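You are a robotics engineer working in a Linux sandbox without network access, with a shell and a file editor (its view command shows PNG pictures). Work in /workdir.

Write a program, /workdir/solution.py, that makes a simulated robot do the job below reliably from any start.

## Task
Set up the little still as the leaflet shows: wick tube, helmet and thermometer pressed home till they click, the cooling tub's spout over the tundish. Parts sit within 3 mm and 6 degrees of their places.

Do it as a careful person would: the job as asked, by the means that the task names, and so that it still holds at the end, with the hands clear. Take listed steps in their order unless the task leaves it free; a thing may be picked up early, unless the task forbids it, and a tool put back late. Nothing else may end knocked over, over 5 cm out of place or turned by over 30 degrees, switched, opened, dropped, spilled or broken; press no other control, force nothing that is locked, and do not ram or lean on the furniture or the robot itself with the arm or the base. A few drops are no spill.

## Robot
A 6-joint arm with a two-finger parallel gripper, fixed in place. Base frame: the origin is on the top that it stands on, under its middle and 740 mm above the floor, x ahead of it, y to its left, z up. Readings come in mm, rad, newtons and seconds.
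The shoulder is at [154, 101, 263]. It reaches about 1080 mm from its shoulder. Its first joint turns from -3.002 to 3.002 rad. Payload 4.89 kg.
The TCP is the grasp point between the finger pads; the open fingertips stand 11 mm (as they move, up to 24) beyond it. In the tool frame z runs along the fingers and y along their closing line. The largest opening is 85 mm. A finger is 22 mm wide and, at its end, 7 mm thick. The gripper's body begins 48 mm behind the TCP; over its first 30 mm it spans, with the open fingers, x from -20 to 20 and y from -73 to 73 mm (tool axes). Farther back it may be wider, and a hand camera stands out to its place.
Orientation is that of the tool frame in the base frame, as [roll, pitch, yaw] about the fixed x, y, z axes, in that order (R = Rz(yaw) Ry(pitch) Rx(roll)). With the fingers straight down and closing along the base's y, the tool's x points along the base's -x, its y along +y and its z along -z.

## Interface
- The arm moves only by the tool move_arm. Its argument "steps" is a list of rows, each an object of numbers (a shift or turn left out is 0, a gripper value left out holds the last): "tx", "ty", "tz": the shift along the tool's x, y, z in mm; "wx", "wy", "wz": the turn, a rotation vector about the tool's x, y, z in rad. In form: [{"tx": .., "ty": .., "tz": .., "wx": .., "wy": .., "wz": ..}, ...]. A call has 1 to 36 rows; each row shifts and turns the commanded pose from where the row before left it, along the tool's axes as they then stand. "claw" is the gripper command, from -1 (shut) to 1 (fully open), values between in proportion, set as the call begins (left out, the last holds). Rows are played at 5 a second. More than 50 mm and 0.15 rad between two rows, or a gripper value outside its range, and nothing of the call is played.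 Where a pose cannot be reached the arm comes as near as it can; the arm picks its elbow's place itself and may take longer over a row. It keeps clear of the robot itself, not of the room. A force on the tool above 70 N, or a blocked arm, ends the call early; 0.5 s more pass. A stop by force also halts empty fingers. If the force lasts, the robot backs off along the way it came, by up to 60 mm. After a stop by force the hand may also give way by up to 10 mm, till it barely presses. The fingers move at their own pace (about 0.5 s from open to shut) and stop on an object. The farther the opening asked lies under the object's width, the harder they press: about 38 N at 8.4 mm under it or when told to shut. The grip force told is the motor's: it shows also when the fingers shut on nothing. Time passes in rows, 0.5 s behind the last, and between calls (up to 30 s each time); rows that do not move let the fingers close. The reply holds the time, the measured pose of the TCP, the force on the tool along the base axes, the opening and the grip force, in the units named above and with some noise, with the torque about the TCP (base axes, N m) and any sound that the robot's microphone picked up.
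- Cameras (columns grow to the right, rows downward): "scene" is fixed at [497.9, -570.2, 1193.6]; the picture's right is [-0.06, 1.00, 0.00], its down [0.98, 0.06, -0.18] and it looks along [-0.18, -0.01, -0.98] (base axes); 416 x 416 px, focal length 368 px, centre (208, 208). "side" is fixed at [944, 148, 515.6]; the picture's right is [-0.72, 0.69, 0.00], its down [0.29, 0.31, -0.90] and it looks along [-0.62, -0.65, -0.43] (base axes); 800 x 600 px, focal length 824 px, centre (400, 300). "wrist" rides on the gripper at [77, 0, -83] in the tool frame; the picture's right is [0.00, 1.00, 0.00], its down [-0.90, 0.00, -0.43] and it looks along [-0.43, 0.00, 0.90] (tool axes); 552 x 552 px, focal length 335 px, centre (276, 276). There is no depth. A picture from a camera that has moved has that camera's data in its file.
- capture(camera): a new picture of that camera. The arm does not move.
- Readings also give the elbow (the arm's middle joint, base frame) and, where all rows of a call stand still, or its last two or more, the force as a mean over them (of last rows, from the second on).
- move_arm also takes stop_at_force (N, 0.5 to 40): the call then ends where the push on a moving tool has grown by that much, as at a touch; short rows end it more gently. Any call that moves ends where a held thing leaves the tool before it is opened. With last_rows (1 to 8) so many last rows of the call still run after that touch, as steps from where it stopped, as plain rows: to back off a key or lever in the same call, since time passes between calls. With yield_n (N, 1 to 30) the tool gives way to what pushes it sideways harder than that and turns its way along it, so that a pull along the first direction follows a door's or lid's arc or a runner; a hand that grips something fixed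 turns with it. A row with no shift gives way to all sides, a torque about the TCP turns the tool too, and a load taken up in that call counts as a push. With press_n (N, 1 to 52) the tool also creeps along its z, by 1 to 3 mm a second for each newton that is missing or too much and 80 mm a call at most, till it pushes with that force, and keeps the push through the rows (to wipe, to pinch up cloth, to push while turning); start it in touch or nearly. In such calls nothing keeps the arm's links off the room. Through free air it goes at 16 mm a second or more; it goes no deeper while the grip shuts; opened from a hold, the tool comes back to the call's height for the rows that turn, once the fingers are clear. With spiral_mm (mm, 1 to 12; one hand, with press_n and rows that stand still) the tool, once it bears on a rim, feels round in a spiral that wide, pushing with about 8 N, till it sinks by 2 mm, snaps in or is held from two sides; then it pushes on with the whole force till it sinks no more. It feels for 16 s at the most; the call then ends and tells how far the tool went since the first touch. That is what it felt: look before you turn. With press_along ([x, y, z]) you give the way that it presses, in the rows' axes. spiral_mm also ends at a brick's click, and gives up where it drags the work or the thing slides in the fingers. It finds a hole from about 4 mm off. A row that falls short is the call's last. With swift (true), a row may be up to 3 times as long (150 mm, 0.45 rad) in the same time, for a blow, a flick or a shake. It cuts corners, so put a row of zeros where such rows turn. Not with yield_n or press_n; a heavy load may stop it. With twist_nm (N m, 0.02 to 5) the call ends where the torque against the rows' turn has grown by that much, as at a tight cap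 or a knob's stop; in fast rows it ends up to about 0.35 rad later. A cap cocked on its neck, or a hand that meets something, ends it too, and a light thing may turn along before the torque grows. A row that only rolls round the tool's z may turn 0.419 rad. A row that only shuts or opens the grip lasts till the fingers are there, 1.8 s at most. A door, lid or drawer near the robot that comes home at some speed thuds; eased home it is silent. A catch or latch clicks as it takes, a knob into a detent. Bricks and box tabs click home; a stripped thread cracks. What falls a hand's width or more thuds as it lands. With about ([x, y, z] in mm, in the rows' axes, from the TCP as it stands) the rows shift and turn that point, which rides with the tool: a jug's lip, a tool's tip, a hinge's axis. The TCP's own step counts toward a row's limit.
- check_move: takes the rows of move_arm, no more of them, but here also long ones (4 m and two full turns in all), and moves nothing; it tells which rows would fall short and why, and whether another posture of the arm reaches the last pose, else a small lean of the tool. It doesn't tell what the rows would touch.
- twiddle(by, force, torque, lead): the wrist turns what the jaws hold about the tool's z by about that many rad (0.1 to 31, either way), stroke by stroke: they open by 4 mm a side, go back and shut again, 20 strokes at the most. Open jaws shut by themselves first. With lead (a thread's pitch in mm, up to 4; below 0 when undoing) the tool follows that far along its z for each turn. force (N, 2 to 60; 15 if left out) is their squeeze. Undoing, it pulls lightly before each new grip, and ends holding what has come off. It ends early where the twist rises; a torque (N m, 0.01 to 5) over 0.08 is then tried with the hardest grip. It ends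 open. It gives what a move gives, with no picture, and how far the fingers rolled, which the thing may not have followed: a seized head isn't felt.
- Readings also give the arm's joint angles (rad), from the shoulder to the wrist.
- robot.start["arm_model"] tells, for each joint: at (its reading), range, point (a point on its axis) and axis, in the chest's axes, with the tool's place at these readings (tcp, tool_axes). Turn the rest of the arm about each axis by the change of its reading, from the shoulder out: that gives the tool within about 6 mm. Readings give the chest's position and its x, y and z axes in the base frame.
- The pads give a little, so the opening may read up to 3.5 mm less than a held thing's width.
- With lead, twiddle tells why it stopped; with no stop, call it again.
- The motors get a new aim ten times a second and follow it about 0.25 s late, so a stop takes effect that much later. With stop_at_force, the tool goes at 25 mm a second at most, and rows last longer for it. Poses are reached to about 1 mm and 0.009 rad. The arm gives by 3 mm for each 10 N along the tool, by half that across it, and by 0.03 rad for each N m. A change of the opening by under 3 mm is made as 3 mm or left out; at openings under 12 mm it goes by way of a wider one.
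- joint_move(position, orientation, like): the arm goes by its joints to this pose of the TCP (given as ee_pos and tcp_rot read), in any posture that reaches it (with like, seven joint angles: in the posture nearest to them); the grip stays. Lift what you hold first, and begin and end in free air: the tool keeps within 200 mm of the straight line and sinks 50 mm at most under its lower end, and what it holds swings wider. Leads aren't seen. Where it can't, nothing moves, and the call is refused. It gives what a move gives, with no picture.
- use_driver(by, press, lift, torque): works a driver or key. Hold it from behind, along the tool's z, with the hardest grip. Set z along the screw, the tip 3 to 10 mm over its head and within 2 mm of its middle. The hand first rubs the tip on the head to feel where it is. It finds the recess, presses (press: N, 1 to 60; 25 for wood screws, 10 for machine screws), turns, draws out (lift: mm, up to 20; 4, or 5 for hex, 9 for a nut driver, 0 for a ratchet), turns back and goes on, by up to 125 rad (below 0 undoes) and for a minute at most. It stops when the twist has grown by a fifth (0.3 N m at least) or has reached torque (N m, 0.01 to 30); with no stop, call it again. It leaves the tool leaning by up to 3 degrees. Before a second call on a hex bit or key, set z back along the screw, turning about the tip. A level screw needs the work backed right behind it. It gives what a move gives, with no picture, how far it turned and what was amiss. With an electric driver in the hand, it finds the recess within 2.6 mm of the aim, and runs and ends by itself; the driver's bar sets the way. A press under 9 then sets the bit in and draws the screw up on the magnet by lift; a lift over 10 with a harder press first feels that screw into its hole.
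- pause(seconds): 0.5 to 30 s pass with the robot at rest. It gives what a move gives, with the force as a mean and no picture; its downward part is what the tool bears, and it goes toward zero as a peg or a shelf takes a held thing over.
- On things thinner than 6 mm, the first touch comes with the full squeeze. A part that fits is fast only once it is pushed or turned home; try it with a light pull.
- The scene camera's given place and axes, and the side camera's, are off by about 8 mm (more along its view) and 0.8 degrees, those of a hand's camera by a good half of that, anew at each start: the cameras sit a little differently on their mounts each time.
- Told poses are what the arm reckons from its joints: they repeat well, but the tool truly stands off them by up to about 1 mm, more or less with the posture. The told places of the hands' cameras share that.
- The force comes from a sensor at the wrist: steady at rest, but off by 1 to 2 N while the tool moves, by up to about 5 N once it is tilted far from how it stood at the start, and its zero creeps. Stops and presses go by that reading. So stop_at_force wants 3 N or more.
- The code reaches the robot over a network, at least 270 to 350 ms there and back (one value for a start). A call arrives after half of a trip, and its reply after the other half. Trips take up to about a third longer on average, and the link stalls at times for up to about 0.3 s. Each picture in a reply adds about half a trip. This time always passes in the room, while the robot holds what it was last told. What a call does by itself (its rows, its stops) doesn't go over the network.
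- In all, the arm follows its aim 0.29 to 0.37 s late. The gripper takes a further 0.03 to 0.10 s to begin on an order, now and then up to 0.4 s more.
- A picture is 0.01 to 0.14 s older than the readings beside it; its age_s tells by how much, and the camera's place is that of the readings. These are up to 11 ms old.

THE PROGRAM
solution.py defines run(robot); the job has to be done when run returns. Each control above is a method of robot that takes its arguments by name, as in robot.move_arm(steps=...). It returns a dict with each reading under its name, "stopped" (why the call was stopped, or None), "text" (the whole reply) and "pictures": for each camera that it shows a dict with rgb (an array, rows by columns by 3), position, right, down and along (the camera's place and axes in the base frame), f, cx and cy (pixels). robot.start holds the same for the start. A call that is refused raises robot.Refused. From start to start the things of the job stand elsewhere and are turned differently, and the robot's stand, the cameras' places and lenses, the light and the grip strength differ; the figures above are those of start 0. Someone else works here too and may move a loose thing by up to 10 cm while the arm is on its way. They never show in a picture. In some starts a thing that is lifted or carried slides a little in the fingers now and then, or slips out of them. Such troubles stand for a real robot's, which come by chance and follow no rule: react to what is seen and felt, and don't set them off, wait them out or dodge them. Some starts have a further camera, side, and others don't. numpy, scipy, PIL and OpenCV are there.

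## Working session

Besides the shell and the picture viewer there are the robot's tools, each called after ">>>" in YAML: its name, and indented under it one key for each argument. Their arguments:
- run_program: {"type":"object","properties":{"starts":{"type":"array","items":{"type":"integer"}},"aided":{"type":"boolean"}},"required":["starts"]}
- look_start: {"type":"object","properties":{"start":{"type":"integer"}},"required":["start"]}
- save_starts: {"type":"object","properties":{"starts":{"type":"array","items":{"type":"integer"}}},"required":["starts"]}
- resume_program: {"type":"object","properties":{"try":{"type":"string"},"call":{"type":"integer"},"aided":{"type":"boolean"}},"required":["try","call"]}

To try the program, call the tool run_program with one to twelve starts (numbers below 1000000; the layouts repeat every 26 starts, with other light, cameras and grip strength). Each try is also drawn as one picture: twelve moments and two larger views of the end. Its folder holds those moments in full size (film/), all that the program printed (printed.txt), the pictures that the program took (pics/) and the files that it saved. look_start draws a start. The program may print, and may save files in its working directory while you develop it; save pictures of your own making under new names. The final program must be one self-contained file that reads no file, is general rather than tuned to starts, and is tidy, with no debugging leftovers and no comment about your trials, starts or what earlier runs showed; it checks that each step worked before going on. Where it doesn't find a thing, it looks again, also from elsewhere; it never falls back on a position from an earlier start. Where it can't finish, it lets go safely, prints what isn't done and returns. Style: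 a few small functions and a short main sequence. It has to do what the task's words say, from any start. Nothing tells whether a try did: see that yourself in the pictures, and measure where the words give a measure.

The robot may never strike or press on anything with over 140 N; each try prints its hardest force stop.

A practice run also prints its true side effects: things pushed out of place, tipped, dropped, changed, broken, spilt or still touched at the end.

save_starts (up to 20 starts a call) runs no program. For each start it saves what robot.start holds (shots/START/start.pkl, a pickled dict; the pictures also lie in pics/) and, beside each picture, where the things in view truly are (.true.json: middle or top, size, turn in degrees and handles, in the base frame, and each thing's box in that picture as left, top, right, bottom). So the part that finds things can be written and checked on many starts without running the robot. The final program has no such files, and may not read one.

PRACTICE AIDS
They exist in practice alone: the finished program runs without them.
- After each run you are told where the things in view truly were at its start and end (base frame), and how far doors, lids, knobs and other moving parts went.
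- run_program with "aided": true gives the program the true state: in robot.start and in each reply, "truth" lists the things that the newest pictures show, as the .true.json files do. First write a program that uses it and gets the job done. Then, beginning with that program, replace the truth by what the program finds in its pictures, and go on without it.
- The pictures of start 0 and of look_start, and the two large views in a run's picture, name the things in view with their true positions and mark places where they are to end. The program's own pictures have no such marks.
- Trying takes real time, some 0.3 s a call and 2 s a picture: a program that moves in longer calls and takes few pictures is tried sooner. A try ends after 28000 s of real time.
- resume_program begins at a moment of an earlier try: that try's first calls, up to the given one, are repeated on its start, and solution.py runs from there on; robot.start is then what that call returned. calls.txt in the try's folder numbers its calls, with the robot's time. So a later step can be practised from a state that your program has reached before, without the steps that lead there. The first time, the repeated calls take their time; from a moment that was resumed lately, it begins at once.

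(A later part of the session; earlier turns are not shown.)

View /workdir/view/g1.png

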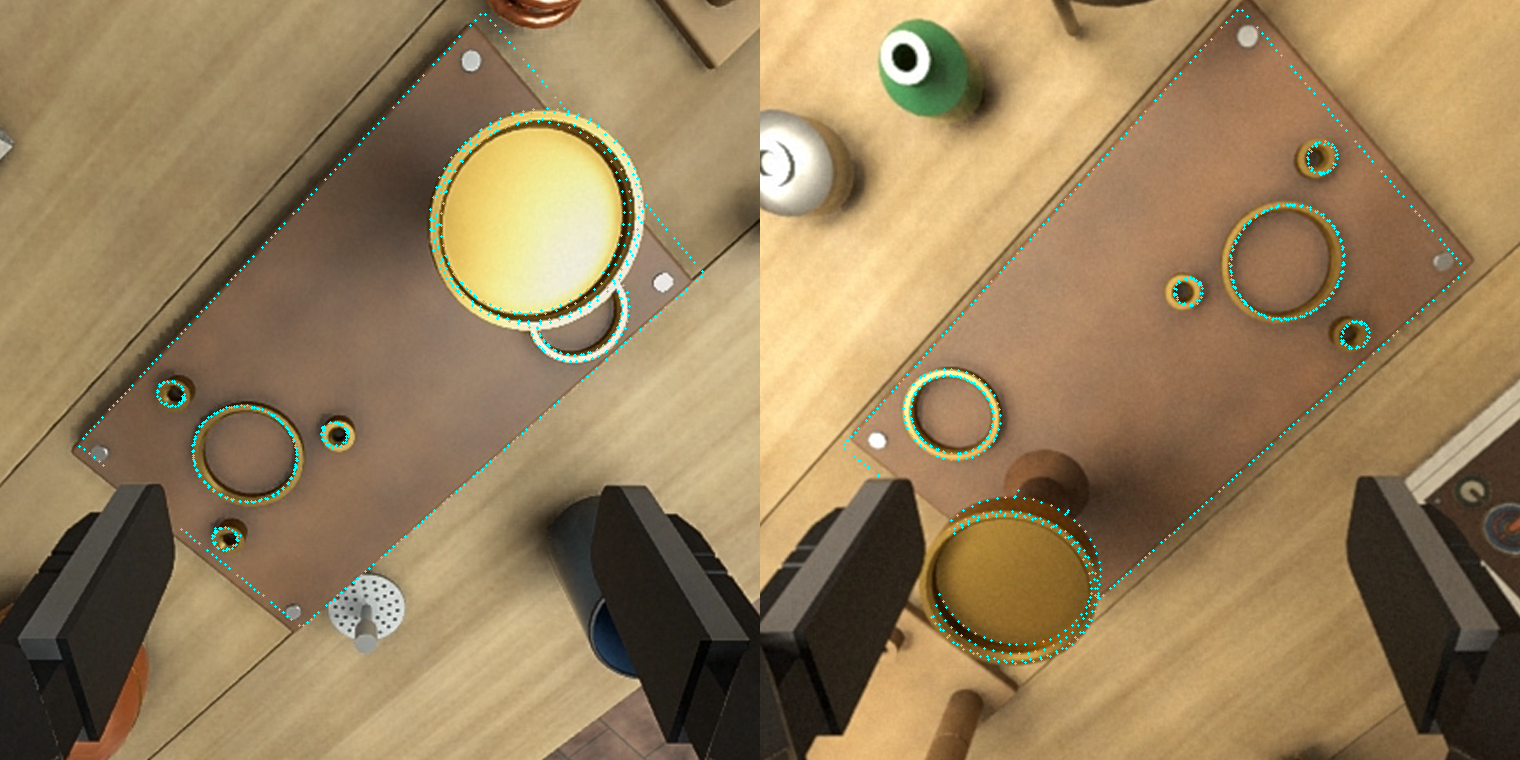

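```bash
cd /workdir && ls -la . src dev data view | head -120 && wc -l src/*.py dev/*.py
```

```text
.:
total 56
drwxr-xr-x 10 agent agent 4096 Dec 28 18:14 .
drwxr-xr-x 22 root  root  4096 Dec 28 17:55 ..
drwxr-xr-x  2 agent agent 4096 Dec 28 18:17 data
drwxr-xr-x  2 agent agent 4096 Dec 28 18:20 dev
drwxr-xr-x  2 agent agent 4096 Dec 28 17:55 pics
drwxr-xr-x 22 agent agent 4096 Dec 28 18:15 runs
drwxr-xr-x 42 agent agent 4096 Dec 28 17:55 shots
-rw-r--r--  1 agent agent 8334 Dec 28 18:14 solution.py
drwxr-xr-x  2 agent agent 4096 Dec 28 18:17 src
drwxr-xr-x  3 agent agent 4096 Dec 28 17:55 start0
drwxr-xr-x  2 agent agent 4096 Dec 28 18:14 view

data:
total 52800
drwxr-xr-x  2 agent agent    4096 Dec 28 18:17 .
drwxr-xr-x 10 agent agent    4096 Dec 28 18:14 ..
-rw-r--r--  1 agent agent 2779476 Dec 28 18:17 19.pkl
-rw-r--r--  1 agent agent 3270586 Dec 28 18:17 21.pkl
-rw-r--r--  1 agent agent 4369094 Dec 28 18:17 23.pkl
-rw-r--r--  1 agent agent 4047428 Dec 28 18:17 33.pkl
-rw-r--r--  1 agent agent 3563444 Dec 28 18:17 35.pkl
-rw-r--r--  1 agent agent 3953842 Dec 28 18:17 55.pkl
-rw-r--r--  1 agent agent 4318838 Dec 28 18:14 56.pkl
-rw-r--r--  1 agent agent 3525174 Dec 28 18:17 57.pkl
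-rw-r--r--  1 agent agent 3633525 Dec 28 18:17 59.pkl
-rw-r--r--  1 agent agent 4690876 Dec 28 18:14 60.pkl
-rw-r--r--  1 agent agent 4128208 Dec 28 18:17 62.pkl
-rw-r--r--  1 agent agent 3753457 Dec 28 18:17 66.pkl
-rw-r--r--  1 agent agent 3950106 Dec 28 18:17 68.pkl
-rw-r--r--  1 agent agent 4046257 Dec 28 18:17 74.pkl

dev:
total 12728
drwxr-xr-x  2 agent agent     4096 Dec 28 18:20 .
drwxr-xr-x 10 agent agent     4096 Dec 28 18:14 ..
-rw-r--r--  1 agent agent     1414 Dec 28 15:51 base0.py
-rw-r--r--  1 agent agent     3449 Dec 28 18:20 board.pkl
-rw-r--r--  1 agent agent     3583 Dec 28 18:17 bundle.py
-rw-r--r--  1 agent agent     2919 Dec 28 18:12 collect.py
-rw-r--r--  1 agent agent     1474 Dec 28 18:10 geo1.py
-rw-r--r--  1 agent agent 12973065 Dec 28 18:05 geo12.pkl
-rw-r--r--  1 agent agent     1455 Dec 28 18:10 lib.py
-rw-r--r--  1 agent agent      805 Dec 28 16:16 m.py
-rw-r--r--  1 agent agent      755 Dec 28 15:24 mont.py
-rw-r--r--  1 agent agent      706 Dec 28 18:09 rect.py
-rw-r--r--  1 agent agent      873 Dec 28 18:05 show1.py
-rw-r--r--  1 agent agent      815 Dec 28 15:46 tab.py
-rw-r--r--  1 agent agent     1805 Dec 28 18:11 tri.py

src:
total 36
drwxr-xr-x  2 agent agent 4096 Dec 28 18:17 .
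drwxr-xr-x 10 agent agent 4096 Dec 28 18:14 ..
-rw-r--r--  1 agent agent 1821 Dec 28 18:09 a_head.py
-rw-r--r--  1 agent agent 5643 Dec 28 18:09 b_model.py
-rw-r--r--  1 agent agent 3204 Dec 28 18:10 c_parts.py
-rw-r--r--  1 agent agent 7849 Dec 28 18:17 d_view.py
-rw-r--r--  1 agent agent 3598 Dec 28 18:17 f_arm.py

view:
total 34252
drwxr-xr-x  2 agent agent    4096 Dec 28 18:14 .
drwxr-xr-x 10 agent agent    4096 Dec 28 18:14 ..
-rw-r--r--  1 agent agent 2749539 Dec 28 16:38 b1.png
-rw-r--r--  1 agent agent 1467501 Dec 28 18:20 g1.png
-rw-r--r--  1 agent agent 3209485 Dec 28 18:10 g2.png
-rw-r--r--  1 agent agent 2689665 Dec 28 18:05 held.png
-rw-r--r--  1 agent agent 3164609 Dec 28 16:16 leaf.png
-rw-r--r--  1 agent agent 1240758 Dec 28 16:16 leaf0.png
-rw-r--r--  1 agent agent 1875201 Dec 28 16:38 parts.png
-rw-r--r--  1 agent agent 2481798 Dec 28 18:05 s0.png
-rw-r--r--  1 agent agent 2818275 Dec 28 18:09 s1.png
-rw-r--r--  1 agent agent 2452483 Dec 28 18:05 s2.png
-rw-r--r--  1 agent agent 3594876 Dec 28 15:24 scenes_a.png
-rw-r--r--  1 agent agent 4155417 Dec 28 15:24 scenes_b.png
-rw-r--r--  1 agent agent 3144105 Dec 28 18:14 sv.png
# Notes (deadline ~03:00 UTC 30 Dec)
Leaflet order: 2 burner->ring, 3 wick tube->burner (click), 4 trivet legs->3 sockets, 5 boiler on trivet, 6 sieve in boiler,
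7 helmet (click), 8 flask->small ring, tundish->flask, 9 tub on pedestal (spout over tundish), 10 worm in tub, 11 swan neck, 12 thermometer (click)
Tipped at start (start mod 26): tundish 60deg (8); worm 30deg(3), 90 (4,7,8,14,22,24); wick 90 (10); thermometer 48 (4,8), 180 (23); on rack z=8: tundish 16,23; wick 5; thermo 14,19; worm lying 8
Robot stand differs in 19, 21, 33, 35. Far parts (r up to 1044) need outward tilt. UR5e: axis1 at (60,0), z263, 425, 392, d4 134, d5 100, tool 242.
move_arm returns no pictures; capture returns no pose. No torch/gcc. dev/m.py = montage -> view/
claw is a call argument. Commanded pose persists between calls (after force stop it lies where the tool got). Fingertip beyond TCP: w85:11, 70:16.3, 50:21, 30:23.9, 0:23.9. Table z=0.
Files >40MB get lost on restarts; run pics may vanish too. Truth 'centre' is bbox centre (tub body = centre+17*(-sin yaw,cos yaw); spout along local -y).
Grip widths: burner 44, boiler neck 56, sieve knob 11.7, helmet collar 20, flask 36, tundish 30, worm collar 20.5, thermo 27.5, trivet ring radial 12.8, pipe 8.8
   74 src/a_head.py
  111 src/b_model.py
   73 src/c_parts.py
  165 src/d_view.py
   73 src/f_arm.py
   35 dev/base0.py
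   56 dev/bundle.py
   48 dev/collect.py
   26 dev/geo1.py
   25 dev/lib.py
   12 dev/m.py
   15 dev/mont.py
   12 dev/rect.py
   13 dev/show1.py
   15 dev/tab.py
   24 dev/tri.py
  777 total
```

```bash
cd /workdir && cat src/a_head.py src/b_model.py src/c_parts.py
```

```text
"""Sets up the little still in the leaflet's order.

Every part has a surface model. The wrist camera, calibrated on the base board, fits these
models to edges and colours; grasps and paths are chosen clear of everything that was found.
Lengths are in mm, angles in rad, and poses are 4 x 4 matrices in the robot's base frame.
"""
import itertools
from dataclasses import dataclass

import cv2
import numpy as np
from scipy import ndimage
from scipy.spatial.transform import Rotation

UP = np.array([0.0, 0.0, 1.0])


class Trouble(Exception):
    """A step did not work out."""


# ---------------------------------------------------------------- poses

def frame(at=(0, 0, 0), turn=(0, 0, 0)):
    """The pose at a point, turned by a rotation vector."""
    pose = np.eye(4)
    pose[:3, :3] = cv2.Rodrigues(np.array(turn, float))[0]
    pose[:3, 3] = at
    return pose


def spin(angle):
    return frame(turn=(0, 0, angle))


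def pitch(angle):
    return frame(turn=(0, angle, 0))


def apply(pose, points):
    return np.asarray(points) @ pose[:3, :3].T + pose[:3, 3]


def inverse(pose):
    return np.linalg.inv(pose)


def unit(vectors):
    return vectors / (np.linalg.norm(vectors, axis=-1, keepdims=True) + 1e-12)


def turn_between(a, b):
    """The rotation vector from pose a to pose b, in a's axes."""
    return Rotation.from_matrix(a[:3, :3].T @ b[:3, :3]).as_rotvec()


def tilt_of(pose):
    return np.arccos(np.clip(pose[2, 2], -1, 1))


def heading(vector):
    return np.arctan2(vector[1], vector[0])


def wrap(angle, period=2 * np.pi):
    return (angle + period / 2) % period - period / 2


def spread(weights, count):
    """Indices of `count` samples, evenly spread by weight."""
    total = np.cumsum(weights)
    return np.searchsorted(total, (np.arange(count) + 0.5) / count * total[-1])


# ---------------------------------------------------------------- surface models

WOOD, BROWN, COPPER, BRASS, PALE, GREEN, BLUE, DARK = range(8)


def resample(path, step):
    """Points along a polyline, its corners kept, and the leg that each gap belongs to."""
    path = np.array(path, float)
    counts = np.ceil(np.linalg.norm(np.diff(path, axis=0), axis=1) / step).astype(int)
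    points = [np.linspace(a, b, n, endpoint=False) for a, b, n in zip(path, path[1:], counts)]
    return np.vstack(points + [path[-1:]]), np.repeat(np.arange(len(counts)), counts)


def lathe(profile, paint, at=(0, 0, 0), step=0.8):
    """A (radius, height) profile turned round z; `paint` is one colour, or one for each leg."""
    points, legs = resample(profile, step)
    angle = np.linspace(0, 2 * np.pi, max(24, int(2 * np.pi * points[:, 0].max() / step)) + 1)
    radius, height = points[:, :1], points[:, 1:]
    grid = np.dstack([radius * np.cos(angle), radius * np.sin(angle), height + 0 * angle])
    return grid + at, np.broadcast_to(paint, len(profile) - 1)[legs]


def tube(path, radius, paint, across=(0, 1, 0)):
    """A round tube along a path that never runs in the direction `across`."""
    points, _ = resample(path, 0.8)
    along = unit(np.gradient(points, axis=0))
    u = unit(np.cross(along, across))
    angle = np.linspace(0, 2 * np.pi, 25)[:, None]
    ring = u[:, None] * np.cos(angle) + np.cross(along, u)[:, None] * np.sin(angle)
    return points[:, None] + radius * ring, np.full(len(points) - 1, paint)


def slab(length, width, height, paint, pose=np.eye(4), step=3.0):
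    """A box that stands on the xy plane of `pose`."""
    corners = np.array([(1, 1), (-1, 1), (-1, -1), (1, -1), (1, 1)]) * (length / 2, width / 2)
    outline, _ = resample(corners, step)
    half = max(length, width) / 2
    rows, _ = resample([(half, 0), (half, height), (0, height)], step)
    grid = np.array([np.c_[outline * r / half, np.full(len(outline), z)] for r, z in rows])
    return apply(pose, grid), np.full(len(rows) - 1, paint)


def facets(grid, paint):
    """The faces of a closed grid, and its edges with the normals on either side."""
    cross = np.cross(grid[:-1, 1:] - grid[1:, :-1], grid[1:, 1:] - grid[:-1, :-1])
    normal = unit(cross)
    paint = np.broadcast_to(paint[:, None], normal.shape[:2])
    centre = (grid[:-1, 1:] + grid[1:, :-1] + grid[1:, 1:] + grid[:-1, :-1]) / 4
    faces = np.dstack([centre, normal, np.linalg.norm(cross, axis=2) / 2, paint])
    rings = np.dstack([grid[1:-1, :-1], grid[1:-1, 1:], normal[:-1], normal[1:], paint[:-1] != paint[1:]])
    ribs = np.dstack([grid[:-1, :-1], grid[1:, :-1], normal, np.roll(normal, 1, axis=1), 0 * paint])
    return faces.reshape(-1, 8), np.vstack([rings.reshape(-1, 13), ribs.reshape(-1, 13)])


class Shape:
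    """A rigid surface: tells its outline and colours as seen from a point, and what it hides."""

    def __init__(self, *pieces):
        faces, edges = (np.vstack(group) for group in zip(*(facets(*piece) for piece in pieces)))
        self.read_faces(faces)
        self.read_edges(edges)

    def read_faces(self, faces):
        points = faces[:, :3]
        self.low = points.min(0) - 2
        self.solid = np.zeros((points.max(0) - self.low + 3).astype(int), bool)
        self.solid[tuple((points - self.low).astype(int).T)] = True
        self.middle = (points.min(0) + points.max(0)) / 2
        self.reach = np.linalg.norm(points - self.middle, axis=1).max()
        cell = np.clip(self.reach / 16, 1.5, 10)
        self.cloud = points[np.unique((points // cell) @ (1e6, 1e3, 1), return_index=True)[1]]
        shuffled = faces[np.random.default_rng(0).permutation(len(faces))]
        self.faces = shuffled[spread(shuffled[:, 6], 400)]

    def read_edges(self, edges):
        bend = np.sum(edges[:, 6:9] * edges[:, 9:12], axis=1)
        keep = (bend < 1 - 1e-6) | (edges[:, 12] > 0)
        edges, bend = edges[keep], bend[keep]
        self.at = (edges[:, :3] + edges[:, 3:6]) / 2
        self.run = edges[:, 3:6] - edges[:, :3]
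        self.sides = np.stack([edges[:, 6:9], edges[:, 9:12]])
        self.planes = np.sum(self.sides * self.at, axis=2)
        self.crease = (bend < 0.85) | (edges[:, 12] > 0)

    def hides(self, points, eye):
        """Which points lie behind this surface, all in the shape's own frame."""
        rays = unit(eye - points)
        nearest = np.sum((self.middle - points) * rays, axis=1)
        steps = nearest[:, None] + np.arange(-self.reach, self.reach, 0.7)
        cells = (points[:, None] - self.low + rays[:, None] * steps[..., None]).astype(int)
        flat = np.ravel_multi_index(cells.transpose(2, 0, 1), self.solid.shape, mode="clip")
        return (self.solid.ravel()[flat] & (steps > 0.5)).any(axis=1)

    def outline(self, eye, count):
        """Points and directions along the rims and limbs that show."""
        front = self.sides @ eye > self.planes
        drawn = np.flatnonzero((front[0] != front[1]) | (self.crease & front[0]))
        drawn = drawn[spread(np.linalg.norm(self.run[drawn], axis=1), count)]
        lifted = self.at[drawn] + 1.5 * unit(self.sides[0, drawn] + self.sides[1, drawn])
        drawn = drawn[~self.hides(lifted, eye)]
        return self.at[drawn], unit(self.run[drawn])

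    def patches(self, eye, count):
        """Points and paints on the faces that show."""
        faces = self.faces[:count]
        facing = np.sum(faces[:, 3:6] * unit(eye - faces[:, :3]), axis=1)
        faces = faces[facing > 0.3]
        faces = faces[~self.hides(faces[:, :3] + 1.5 * faces[:, 3:6], eye)]
        return faces[:, :3], faces[:, 7].astype(int)


# ---------------------------------------------------------------- the still's parts

def ring(inner, outer, low, high, paint, at=(0, 0, 0), chamfer=1.2):
    profile = [(outer, low), (outer, high), (inner + chamfer, high), (inner, high - chamfer), (inner, low)]
    return lathe(profile, paint, at)


def round_about(radius, start=0.0):
    return [(radius * np.cos(a), radius * np.sin(a), 0) for a in start + np.arange(3) * 2 * np.pi / 3]


def burner_shape():
    return Shape(lathe([(0, 0), (21, 0), (22, 1), (22, 20), (9.6, 26), (9.6, 31), (5.5, 31), (4.3, 29.8),
                        (4.3, 24), (0, 24)], PALE))


def wick_shape():
    return Shape(lathe([(0, 0), (3, 0), (4, 1), (4, 4.7), (8, 4.7), (8, 14.5), (2.9, 14.5), (2.9, 19.3), (0, 19.3)],
                       [BRASS] * 6 + [PALE] * 2, step=0.5))


def trivet_shape():
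    legs = [lathe([(0, 0), (2, 0), (3, 1), (3, 62)], DARK, at) for at in round_about(44, np.pi / 2)]
    return Shape(lathe([(37, 62), (50, 62), (50, 70), (39, 70), (37, 68), (37, 62)], DARK), *legs)


def boiler_shape():
    return Shape(lathe([(0, 0), (34, 0), (36, 2), (36, 6), (45.5, 6), (49, 16), (49, 23.4), (49.6, 24), (49, 24.6), (48.5, 36),
                        (42, 48), (28, 57), (28, 72), (24.5, 72), (23, 70.5), (23, 58), (20, 58), (20, 40), (0, 20)], COPPER))


def sieve_shape():
    return Shape(lathe([(0, 0), (22, 0), (22, 2), (3, 2), (3, 19), (6, 19), (6, 31), (0, 31)], PALE))


def helmet_shape():
    return Shape(lathe([(0, 0), (21, 0), (22.4, 1.5), (22.4, 8), (25, 8), (28.8, 16), (29.5, 24), (27.5, 34), (21, 44.5),
                        (10, 52), (10, 70), (8, 70), (5, 67), (5, 52), (0, 52)], [COPPER] * 9 + [BRASS] * 5))


def flask_shape():
    return Shape(lathe([(0, 0), (16.5, 0), (18, 1.5), (18, 26), (9, 36), (9, 44), (5, 44), (5, 30), (0, 30)], GREEN))


def tundish_shape():
    return Shape(lathe([(0, 0), (2.7, 0), (3.7, 1.5), (3.7, 11.5), (15, 21), (15, 31), (13.4, 31), (13.4, 22), (2, 12.5), (0, 12.5)],
                       PALE, step=0.6))


def tub_shape():
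    body = lathe([(0, 0), (28, 0), (29, 1), (29, 68), (27, 68), (27, 3), (0, 3)], [BLUE] * 3 + [DARK] + [BLUE] * 2)
    return Shape(body, tube([(29, 0, 18), (55, 0, 17), (58.5, 0, 15.5), (60, 0, 12), (60, 0, 7.5)], 3.2, BRASS))


def worm_shape():
    turns = np.linspace(0, 4, 65)
    helix = np.c_[18 * np.cos(2 * np.pi * turns), 18 * np.sin(2 * np.pi * turns), 12 + 10.2 * turns]
    collar = lathe([(0, 64), (10.2, 64), (10.2, 84), (8.2, 84), (5, 81), (5, 66), (0, 66)], BRASS)
    return Shape(collar, tube(helix, 3, COPPER, UP), lathe([(0, 0), (2, 0), (3, 1), (3, 12), (0, 13)], COPPER),
                 tube([helix[-1], (0, 0, 58), (0, 0, 64)], 3, COPPER))


def pipe_shape():
    head = lathe([(0, 31.5), (3.5, 31.5), (4.5, 32.5), (4.5, 63), (7.5, 63), (7.5, 89), (4, 89), (2.4, 87.5), (2.4, 78), (0, 78)],
                 [COPPER] * 3 + [BRASS] * 6)
    bend = [(6, 0, 69.5), (66.5, 0, 73), (153, 0, 54), (159.5, 0, 50), (162, 0, 42), (162, 0, 0)]
    return Shape(head, tube(bend, 4.4, COPPER))


def thermometer_shape():
    return Shape(lathe([(0, 0), (1.4, 0), (2, 0.8), (2, 11), (14, 13), (14, 24), (13, 24), (0, 24)], PALE, step=0.6))
```

```bash
cd /workdir && cat src/d_view.py src/f_arm.py
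```

```text
# ---------------------------------------------------------------- pictures

TWISTS = np.diag([1, 1, 1, 0.03, 0.03, 0.03])
ON_TABLE = TWISTS[[0, 1, 5]]


def sample(image, pixels):
    """Bilinear samples of an image at (..., 2) pixel places; 0 outside of it."""
    places = pixels.reshape(-1, pixels.shape[-2], 2).astype(np.float32)
    values = cv2.remap(image, places, None, cv2.INTER_LINEAR)
    return values.reshape(pixels.shape[:-1] + image.shape[2:])


def edge_field(rgb):
    """Edge strength, 0 to 1 whatever the contrast, as a vector at twice the edge's angle."""
    lab = cv2.cvtColor(rgb.astype(np.float32) / 255, cv2.COLOR_RGB2Lab)
    lab = np.dstack([cv2.GaussianBlur(lab[..., 0], (0, 0), 0.6), 1.3 * cv2.GaussianBlur(lab[..., 1:], (0, 0), 0.9)])
    gx, gy = (cv2.Scharr(lab, -1, dx, 1 - dx) / 32 for dx in (1, 0))
    field = np.dstack([(gx * gx - gy * gy).sum(2), 2 * (gx * gy).sum(2)])
    size = np.sqrt(np.hypot(field[..., 0], field[..., 1]))
    local = cv2.GaussianBlur(cv2.dilate(size, np.ones((3, 3))), (0, 0), 1.5)
    return field / (local[..., None] ** 2 + 1.5 ** 2)


class View:
    """One picture, with its camera's pose and the maps that models are matched against."""

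    def __init__(self, picture, mount=None, opening=None):
        self.rgb, self.focal = picture["rgb"], picture["f"]
        self.centre = np.array([picture["cx"], picture["cy"]]) - 0.5
        self.told = frame(picture["position"])
        self.told[:3, :3] = Rotation.from_matrix(np.transpose([picture[k] for k in ("right", "down", "along")])).as_matrix()
        self.mount = np.eye(4) if mount is None else mount
        self.edges = edge_field(self.rgb)
        self.free = np.ones(self.rgb.shape[:2], np.float32)
        if opening is not None:
            self.blank_hand(opening)

    def blank_hand(self, opening):
        """Takes the gripper out of the picture."""
        boxes = hand_boxes(opening)[:6]
        for corners in box_corners(boxes):
            pixels = self.pixels(apply(inverse(LENS @ self.mount), corners))
            cv2.fillConvexPoly(self.free, cv2.convexHull(np.clip(pixels, -4000, 4000).astype(np.int32)), 0)
        self.free = cv2.erode(self.free, np.ones((5, 5)))

    @property
    def pose(self):
        return self.told @ self.mount

    def pixels(self, points):
        """Where points in the camera's own frame show."""
        return self.focal * points[..., :2] / np.maximum(points[..., 2:], 1) + self.centre

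    def project(self, points):
        return self.pixels(apply(inverse(self.pose), points))

    def scale(self, point):
        """Pixels to the mm at a point."""
        return self.focal / np.linalg.norm(point - self.pose[:3, 3])

    def open_to(self, points, others):
        """Which points show in this picture, past the gripper and the other things."""
        seen = sample(self.free, self.project(points)[None])[0] > 0.99
        for other in others:
            back = inverse(other.pose)
            local, eye = apply(back, points), apply(back, self.pose[:3, 3])
            miss = np.linalg.norm(np.cross(other.shape.middle - local, unit(eye - local)), axis=1)
            near = seen & (miss < other.shape.reach)
            if near.any():
                seen[near] = ~other.shape.hides(local[near] + 1.5 * unit(eye - local[near]), eye)
        return seen

    def outline(self, shape, pose, others, count):
        """A placed shape's outline points that show, their normals in the picture, and their share."""
        points, runs = shape.outline(apply(inverse(pose), self.pose[:3, 3]), count)
        points, runs = apply(pose, points), runs @ pose[:3, :3].T
        seen = self.open_to(points, others) if len(points) else []
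        points, runs = points[seen], runs[seen]
        along = unit(self.project(points + 0.1 * runs) - self.project(points))
        return points, along[:, ::-1] * (1, -1), np.mean(seen) if len(points) else 0.0


def edge_match(field, pixels, normals):
    """How well the edges at these pixels run across the normals, -1 to 1."""
    doubled = np.c_[normals[:, 0] ** 2 - normals[:, 1] ** 2, 2 * normals[:, 0] * normals[:, 1]]
    return np.sum(sample(field, pixels) * doubled, axis=-1)


def edge_targets(view, points, normals, span):
    """For each outline point, the best edge within `span` pixels across it, and its strength."""
    offsets = np.linspace(-1.5, 1.5, 25) * span
    pixels = view.project(points)
    match = edge_match(view.edges, pixels + offsets[:, None, None] * normals, normals)
    peaks = (match[1:-1] >= match[:-2]) & (match[1:-1] >= match[2:])
    merit = peaks * match[1:-1] * np.exp(-0.5 * (offsets[1:-1, None] / span) ** 2)
    best, each = merit.argmax(0), np.arange(len(points))
    before, top, after = (match[best + k, each] for k in range(3))
    shift = np.clip(0.5 * (after - before) / (2 * top - before - after + 1e-6), -0.5, 0.5)
    offset = offsets[best + 1] + shift * (offsets[1] - offsets[0])
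    return pixels + offset[:, None] * normals, np.clip(merit.max(0), 0, 0.7)


def robust_step(misses, weights, size, softness, damping):
    """The parameters that minimise `misses(parameters)`, outliers weighted down."""
    base = misses(np.zeros(size))
    slope = np.transpose([(misses(0.01 * row) - base) / 0.01 for row in np.eye(size)])
    step = np.zeros(size)
    for _ in range(4):
        pull = slope.T * weights / (1 + ((base + slope @ step) / softness) ** 2)
        step = -np.linalg.solve(pull @ slope + np.diag(damping * np.ones(size)), pull @ base)
    return step


def nudged(pose, twist, about):
    """A pose shifted by twist[:3] and turned by twist[3:] (base axes) about a point."""
    return frame(about + twist[:3], twist[3:]) @ frame(-about) @ pose


def fit(shape, pose, views, freedoms, others=(), spans=(4, 3, 2, 1.5, 1, 1), count=300):
    """Moves a shape onto the pictures' edges; `freedoms` are the twists that it may follow."""
    for span in spans:
        about, pairs = apply(pose, shape.middle), []
        for view in views:
            points, normals, _ = view.outline(shape, pose, others, count)
            if len(points) > 8:
                pairs.append((view, points, normals, *edge_targets(view, points, normals, span)))
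        if not pairs:
            break

        def misses(step):
            move = nudged(np.eye(4), step @ freedoms, about)
            return np.concatenate([np.sum((view.project(apply(move, points)) - targets) * normals, axis=1)
                                   for view, points, normals, targets, _ in pairs])

        weights = np.concatenate([pair[4] for pair in pairs])
        pose = nudged(pose, robust_step(misses, weights, len(freedoms), span / 2, 0.3) @ freedoms, about)
    return pose


def calibrate(shape, pose, views, spans, others=()):
    """Fits a shape's place on the table together with the camera mount that the views share."""
    mount = views[0].mount
    for span in spans:
        about, pairs = apply(pose, shape.middle), []
        for view in views:
            points, normals, _ = view.outline(shape, pose, others, 900)
            if len(points) > 8:
                pairs.append((view, points, normals, *edge_targets(view, points, normals, span)))

        def moved(step):
            return nudged(np.eye(4), step[:3] @ ON_TABLE, about), mount @ frame(step[3:6], step[6:] / 300)

        def misses(step):
            move, seat = moved(step)
            return np.concatenate([np.sum((view.pixels(apply(inverse(view.told @ seat) @ move, points)) - targets) * normals, axis=1)
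                                   for view, points, normals, targets, _ in pairs])

        move, mount = moved(robust_step(misses, np.concatenate([pair[4] for pair in pairs]), 9, span / 2, 0.3))
        pose = move @ pose
        for view in views:
            view.mount = mount
    return pose, mount


# ---------------------------------------------------------------- the arm's geometry

SHOULDER = np.array([60.0, 0.0, 263.0])
UPPER_ARM, FOREARM, WRIST_ASIDE, WRIST_AHEAD, HAND = 425.0, 392.0, 134.0, 100.0, 242.0
JOINT_LOW = np.array([-2.9, -0.25, 0.2, -1.05, 0.35, -3.0])
JOINT_HIGH = np.array([2.9, 1.9, 2.72, 4.6, 2.8, 3.0])
WIDE = 85.0
LENS = frame((77.1, 0, -83.6)) @ pitch(-np.arcsin(0.43)) @ spin(np.pi / 2)


def arm_chain(joints):
    """The tool's pose at these joint angles, and the places of the joints from the elbow out."""
    swing, shoulder, elbow, wrist, side, roll = joints
    upper = frame(SHOULDER) @ spin(swing) @ pitch(shoulder)
    fore = upper @ frame((0, 7, UPPER_ARM)) @ pitch(elbow)
    first = fore @ frame((0, 0, FOREARM)) @ pitch(-wrist)
    second = first @ frame((0, WRIST_ASIDE - 7, 0))
    third = second @ frame((WRIST_AHEAD, 0, 0), (-side, 0, 0))
    tool = third @ frame(turn=(-np.pi / 2, 0, 0)) @ frame((0, 0, HAND)) @ spin(roll + np.pi)
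    return tool, np.array([pose[:3, 3] for pose in (fore, first, second, third, tool @ frame((0, 0, -160)))])


def arm_joints(tool):
    """The elbow-up joint angles for a tool pose, or None where it is out of comfortable reach."""
    x, y, z = apply(tool, (0, 0, -HAND)) - SHOULDER
    if np.hypot(x, y) < WRIST_ASIDE + 20:
        return None
    swing = wrap(np.arctan2(y, x) - np.arcsin(WRIST_ASIDE / np.hypot(x, y)))
    axes = spin(-swing)[:3, :3] @ tool[:3, :3]
    side, lean = np.arccos(axes[1, 2]), np.arctan2(-axes[0, 2], -axes[2, 2])
    out = np.sqrt(x * x + y * y - WRIST_ASIDE ** 2) - WRIST_AHEAD * np.cos(lean)
    high = z + WRIST_AHEAD * np.sin(lean)
    bend = (out ** 2 + high ** 2 - UPPER_ARM ** 2 - FOREARM ** 2) / (2 * UPPER_ARM * FOREARM)
    if abs(bend) > 1:
        return None
    elbow = np.arccos(bend)
    shoulder = np.arctan2(out, high) - np.arctan2(FOREARM * np.sin(elbow), UPPER_ARM + FOREARM * bend)
    ahead = np.array([np.cos(lean), 0, -np.sin(lean)]) @ axes
    joints = np.array([swing, shoulder, elbow, shoulder + elbow - lean, side, np.arctan2(ahead[1], -ahead[0])])
    return joints if np.all((joints > JOINT_LOW) & (joints < JOINT_HIGH)) else None


def fingertip(opening):
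    """How far the fingertips stand beyond the tool point."""
    return np.interp(opening, (0, 15, 30, 50, 70, 85), (23.9, 24.3, 23.8, 21.0, 16.3, 11.0))


def hand_boxes(opening):
    """(low corner, high corner) of the boxes that make up the hand's +y half, in the tool frame."""
    gap, tip = opening / 2, fingertip(opening)
    return np.array([[(-8, gap, tip - 38), (8, gap + 7.5, tip)],
                     [(-11, gap, tip - 38), (11, gap + 7.5, tip - 2.5)],
                     [(-7.5, gap, tip - 38), (7.5, gap + 15, tip - 7)],
                     [(-14, gap, tip - 48), (14, gap + 21, tip - 38)],
                     [(-20, gap - 6, -95), (20, gap + 33, tip - 48)],
                     [(-20, 0, -95), (20, 45, -48)],
                     [(-38, 0, -150), (38, 55, -78)],
                     [(20, 0, -115), (102, 22, -66)]])


def box_corners(boxes):
    """The corners of the hand's boxes, on both sides."""
    picks = np.array(list(itertools.product((0, 1), repeat=3)))
    corners = boxes[:, picks, np.arange(3)]
    return np.vstack([corners, corners * (1, -1, 1)])


def box_distance(points, boxes):
    """The least distance from any of the points to any of the boxes; below 0 inside."""
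    outside = np.maximum(boxes[:, :1] - points, points - boxes[:, 1:])
    return (np.linalg.norm(np.maximum(outside, 0), axis=2) + np.minimum(outside.max(2), 0)).min(initial=200.0)
```

```bash
cd /workdir && cat dev/lib.py dev/m.py dev/bundle.py dev/collect.py
```

```text
import pickle,sys,glob,time,json
for _f in sorted(glob.glob('/workdir/src/*.py')): exec(compile(open(_f).read(),_f,'exec'))
def dec(p):
    p=dict(p)
    if p['rgb'].ndim<3: p['rgb']=cv2.imdecode(p['rgb'],1)
    return p
def toolof(r):
    T=np.eye(4); T[:3,:3]=Rotation.from_euler('xyz',r['tcp_rot']).as_matrix(); T[:3,3]=r['ee_pos']; return T
def crop(view,items,size=400,pad=1.15,centre=None,h=None,others=()):
    """items: [(shape,pose)]"""
    sh,po=items[0]
    c=view.project(apply(po,sh.middle)) if centre is None else np.array(centre,float)
    if h is None: h=max(12,sh.reach*view.scale(apply(po,sh.middle))*pad)
    k=size/2/h
    M=np.array([[k,0,size/2-k*c[0]],[0,k,size/2-k*c[1]]])
    im=np.ascontiguousarray(cv2.warpAffine(view.rgb,M,(size,size),flags=cv2.INTER_CUBIC)[...,::-1])
    for sh,po in items:
        pts,_,_=view.outline(sh,po,others,int(300+sh.reach*4))
        for u in (view.project(pts)-c)*k+size/2: cv2.circle(im,tuple(np.round(u).astype(int)),1,(255,255,0),-1 if size>300 else 0) if size>300 else cv2.line(im,tuple(np.round(u).astype(int)),tuple(np.round(u).astype(int)),(255,255,0))
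    return im
def sheet(name,ims,cols):
    ims=list(ims)
    while len(ims)%cols: ims.append(ims[0]*0)
    cv2.imwrite(f'/workdir/view/{name}.png',np.vstack([np.hstack(ims[i:i+cols]) for i in range(0,len(ims),cols)]))
def label(im,t): cv2.putText(im,t,(3,14),0,0.45,(0,0,0),3); cv2.putText(im,t,(3,14),0,0.45,(0,255,255),1); return im
"""m.py out cols scale files... : montage (prefix r: on out name = rotate 180)"""
import sys, cv2, numpy as np
out,cols,sc=sys.argv[1],int(sys.argv[2]),float(sys.argv[3])
rot=out.startswith('r:'); out=out.replace('r:','')
ims=[cv2.imread(f) for f in sys.argv[4:]]
if rot: ims=[i[::-1,::-1] for i in ims]
ims=[cv2.resize(i,None,fx=sc,fy=sc,interpolation=cv2.INTER_CUBIC if sc>=1 else cv2.INTER_AREA) for i in ims]
h=max(i.shape[0] for i in ims); w=max(i.shape[1] for i in ims)
ims=[cv2.copyMakeBorder(i,0,h-i.shape[0],0,w-i.shape[1],0) for i in ims]
for i,f in zip(ims,sys.argv[4:]): cv2.putText(i,f.split('/')[-1][:-4],(3,14),0,0.45,(0,255,255),1)
while len(ims)%cols: ims.append(np.zeros_like(ims[0]))
cv2.imwrite('view/'+out+'.png',np.vstack([np.hstack(ims[i:i+cols]) for i in range(0,len(ims),cols)]))
exec(open('/workdir/dev/lib.py').read())
from scipy.spatial import cKDTree
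def tune(make,par,obs,free,iters=4,spans=(2,1.5,1,1),verbose=True):
    """obs: list of [pose, views, freedoms]; poses refitted jointly"""
    par=dict(par)
    for span in spans:
        jit={k:v+1e-2*np.sin(i*7.1+1) for i,(k,v) in enumerate(par.items())}
        sh=make(**jit); alt=[]
        for k in free:
            s2=make(**{**jit,k:jit[k]+1e-4}); alt.append((s2,cKDTree(s2.at)))
        H=np.eye(len(free))*0.5; g=np.zeros(len(free)); res=[]
        for o in obs:
            o[0]=fit(sh,o[0],o[1],o[2],spans=(span,span),count=700)
            Js=[];Rs=[];Ws=[]
            for v in o[1]:
                pts,nrm,_=v.outline(sh,o[0],(),1500)
                if len(pts)<20: continue
                tg,w=edge_targets(v,pts,nrm,span); u=v.project(pts); r=np.sum((u-tg)*nrm,1); loc=apply(inverse(o[0]),pts)
                J=[]
                for s2,tr in alt:
                    d,i=tr.query(loc); q=np.where((d<1e-2)[:,None],s2.at[i],loc)
                    J.append(np.sum((v.project(apply(o[0],q))-u)*nrm,1)/1e-4)
                for tw in o[2]: J.append(np.sum((v.project(apply(nudged(np.eye(4),tw*1e-3,apply(o[0],sh.middle)),pts))-u)*nrm,1)/1e-3)
                Js.append(np.array(J).T);Rs.append(r);Ws.append(w/(1+(r/(span/2))**2))
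            if not Js: continue
            J=np.vstack(Js);r=np.concatenate(Rs);w=np.concatenate(Ws); n=len(free); res.append(r[w>.2])
            A=(J.T*w)@J; b=(J.T*w)@r; K=A[:n,n:]@np.linalg.inv(A[n:,n:]+np.eye(len(o[2]))*.1)
            H+=A[:n,:n]-K@A[n:,:n]; g+=b[:n]-K@b[n:]
        st=-np.linalg.solve(H,g)
        for k,d in zip(free,st): par[k]=jit[k]+d
    print({k:round(float(par[k]),2) for k in free},'rms',np.concatenate(res).std().round(3))
    return par
def board_make(L=270,W=150,H=20,bx=-80,by=14,bi=23,bo=27,bh=25,sr=45,si=3.5,so=7.5,sh=28,sc=2,px=82,py=14,pi=30,po=33,ph=100,pf=91,pb=88,fx=82,fy=-46,fi=19.5,fo=23,fh=25,c=1.2,pc=1.5,col=11,ft=18,fth=28):
    return Shape(slab(L,W,H,BROWN),ring(bi,bo,H,bh,BRASS,(bx,by,0),c),ring(fi,fo,H,fh,BRASS,(fx,fy,0),c),
       *[ring(si,so,H,sh,BRASS,np.add(a,(bx,by,0)),sc) for a in round_about(sr,np.pi/2)],
       lathe([(ft,H),(col,fth),(col,pb),(po,pb),(po,ph),(pi+pc,ph),(pi,ph-pc),(pi,pf),(0,pf)],[BROWN]*2+[BRASS]*6,(px,py,0)))
import inspect
def defaults(f): return {k:p.default for k,p in inspect.signature(f).parameters.items()}
def load(s):
    T,L=pickle.load(open(f'/workdir/data/{s}.pkl','rb'))
    T={t['name'].split()[-1]:t for l in [(0,0,0,T)]+L for t in l[3]}
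    p=T['pipe']; B=frame([*p['centre'][:2],0])@spin(np.radians(p['yaw']))@frame([-302,-72,0])
    return T,L,B
if __name__=='__main__':
    par=defaults(board_make); D=[]
    for s in (55,56,57,60,62,66,19,21):
        T,L,B=load(s); D.append([B,[View(dec(l[1]),None,85) for l in L if l[0] in('cal','survey','high')],ON_TABLE,s,B])
    for it in range(3):
        sh=board_make(**par)
        for o in D:
            o[0],m=calibrate(sh,o[0],o[1],(8,8,6,4,3,2,2,1.5) if it==0 else (2,1.5,1,1))
            if it==2: print(o[3],m[:3,3].round(1),np.degrees(turn_between(np.eye(4),m)).round(2),(inverse(o[4])@o[0])[:2,3].round(1),np.degrees(turn_between(o[4],o[0])[2]).round(2))
        par=tune(board_make,par,D,[k for k in par if k not in ('H',)] if it<1 else list(par),spans=(3,2,1.5) if it==0 else (1.5,1))
    pickle.dump((par,{o[3]:(o[0],o[1][0].mount) for o in D}),open('dev/board.pkl','wb'))
    sh=board_make(**par)
    sheet('g1',[crop(D[i][1][j],[(sh,D[i][0])],size=760,pad=1) for i,j in ((0,1),(4,3))],2)
import pickle
def rows_for(poses):
    out=[]
    for a,b in zip(poses,poses[1:]):
        out.append(dict(zip(('tx','ty','tz','wx','wy','wz'),map(float,(*(inverse(a)@b)[:3,3],*turn_between(a,b))))))
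    return out
def run(robot):
    log=[]; st={'r':robot.start}
    def tool():
        r=st['r']; return frame(r['ee_pos'],Rotation.from_euler('xyz',r['tcp_rot']).as_rotvec())
    def jmove(q1):
        q0=np.delete(st['r']['joint angles'],2)
        for n in range(2,200):
            P=[arm_chain(q0+(q1-q0)*k/n)[0] for k in range(n+1)]
            R=rows_for(P)
            if all(np.linalg.norm([r['tx'],r['ty'],r['tz']])<48 and np.linalg.norm([r['wx'],r['wy'],r['wz']])<.145 for r in R): break
        for i in range(0,len(R),36): st['r']=robot.move_arm(steps=R[i:i+36])
    def shot(tag):
        c=robot.capture(camera='wrist'); p=c['pictures']['wrist']
        p['rgb']=cv2.imencode('.jpg',p['rgb'],[1,97,cv2.IMWRITE_JPEG_SAMPLING_FACTOR,cv2.IMWRITE_JPEG_SAMPLING_FACTOR_444])[1]
        log.append((tag,p,{k:v for k,v in st['r'].items() if k!='pictures'},c['truth']))
    T={t['name'].split()[-1]:t for t in robot.start['truth']}
    p=T['pipe']; B=frame([*p['centre'][:2],0])@spin(np.radians(p['yaw']))@frame([-302,-72,0])
    def look(tag,target,dist,az0,el0,zmin=190):
        best=None
        for daz in np.arange(-6,6)*np.pi/6:
            for el in (1.5,1.3,1.12,0.95,0.8):
                cam=frame(target)@spin(az0+daz)@pitch(-el-np.pi/2)@frame([0,0,-dist])@spin(-np.pi/2)
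                t=cam@inverse(LENS); q=arm_joints(t)
                if q is None or t[2,3]<zmin: continue
                if t[2,3]<310 and apply(inverse(B),apply(t,box_corners(hand_boxes(85)).reshape(-1,3)))[:,1].max()>170: continue
                cost=abs(daz)+2*abs(el-el0)
                if best is None or cost<best[0]: best=(cost,q,t)
        if best is None: print('none',tag); return
        jmove(best[1]); e=inverse(best[2])@tool()
        if np.linalg.norm(e[:3,3])>8 or st['r']['stopped']: print(tag,e[:3,3].round(1),st['r']['stopped'],best[1].round(2))
        shot(tag)
    S=robot.start['pictures']['scene']; aim=S['position']-S['along']*S['position'][2]/S['along'][2]
    a=heading(B[:3,0])
    look('high',aim,520,heading(SHOULDER-aim),1.4,320)
    for k in range(4): look('cal',apply(B,[0,0,30]),270,a+np.pi/4+k*np.pi/2,1.12 if k%2 else 1.3,150)
    for y,xs in ((-90,(400,200,0,-200,-400)),(70,(-400,-200,0,200,400))):
        for x in xs: look('survey',apply(B,[x,y,0]),330,a+np.sign(y)*np.pi/2,1.5)
    rng=np.random.default_rng(int(abs(robot.start['ee_pos'][0])*10))
    for n,t in sorted(T.items(),key=lambda e:apply(inverse(B),e[1]['centre'])[0],reverse=True):
        if n=='leaflet': continue
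        for k in range(2 if t['tilt'] else 1): look(n,np.array(t['centre']),250 if t['centre'][2]<25 else 240,rng.uniform(0,6.28),1.12,135)
    pickle.dump((robot.start['truth'],log),open('log.pkl','wb'))
```

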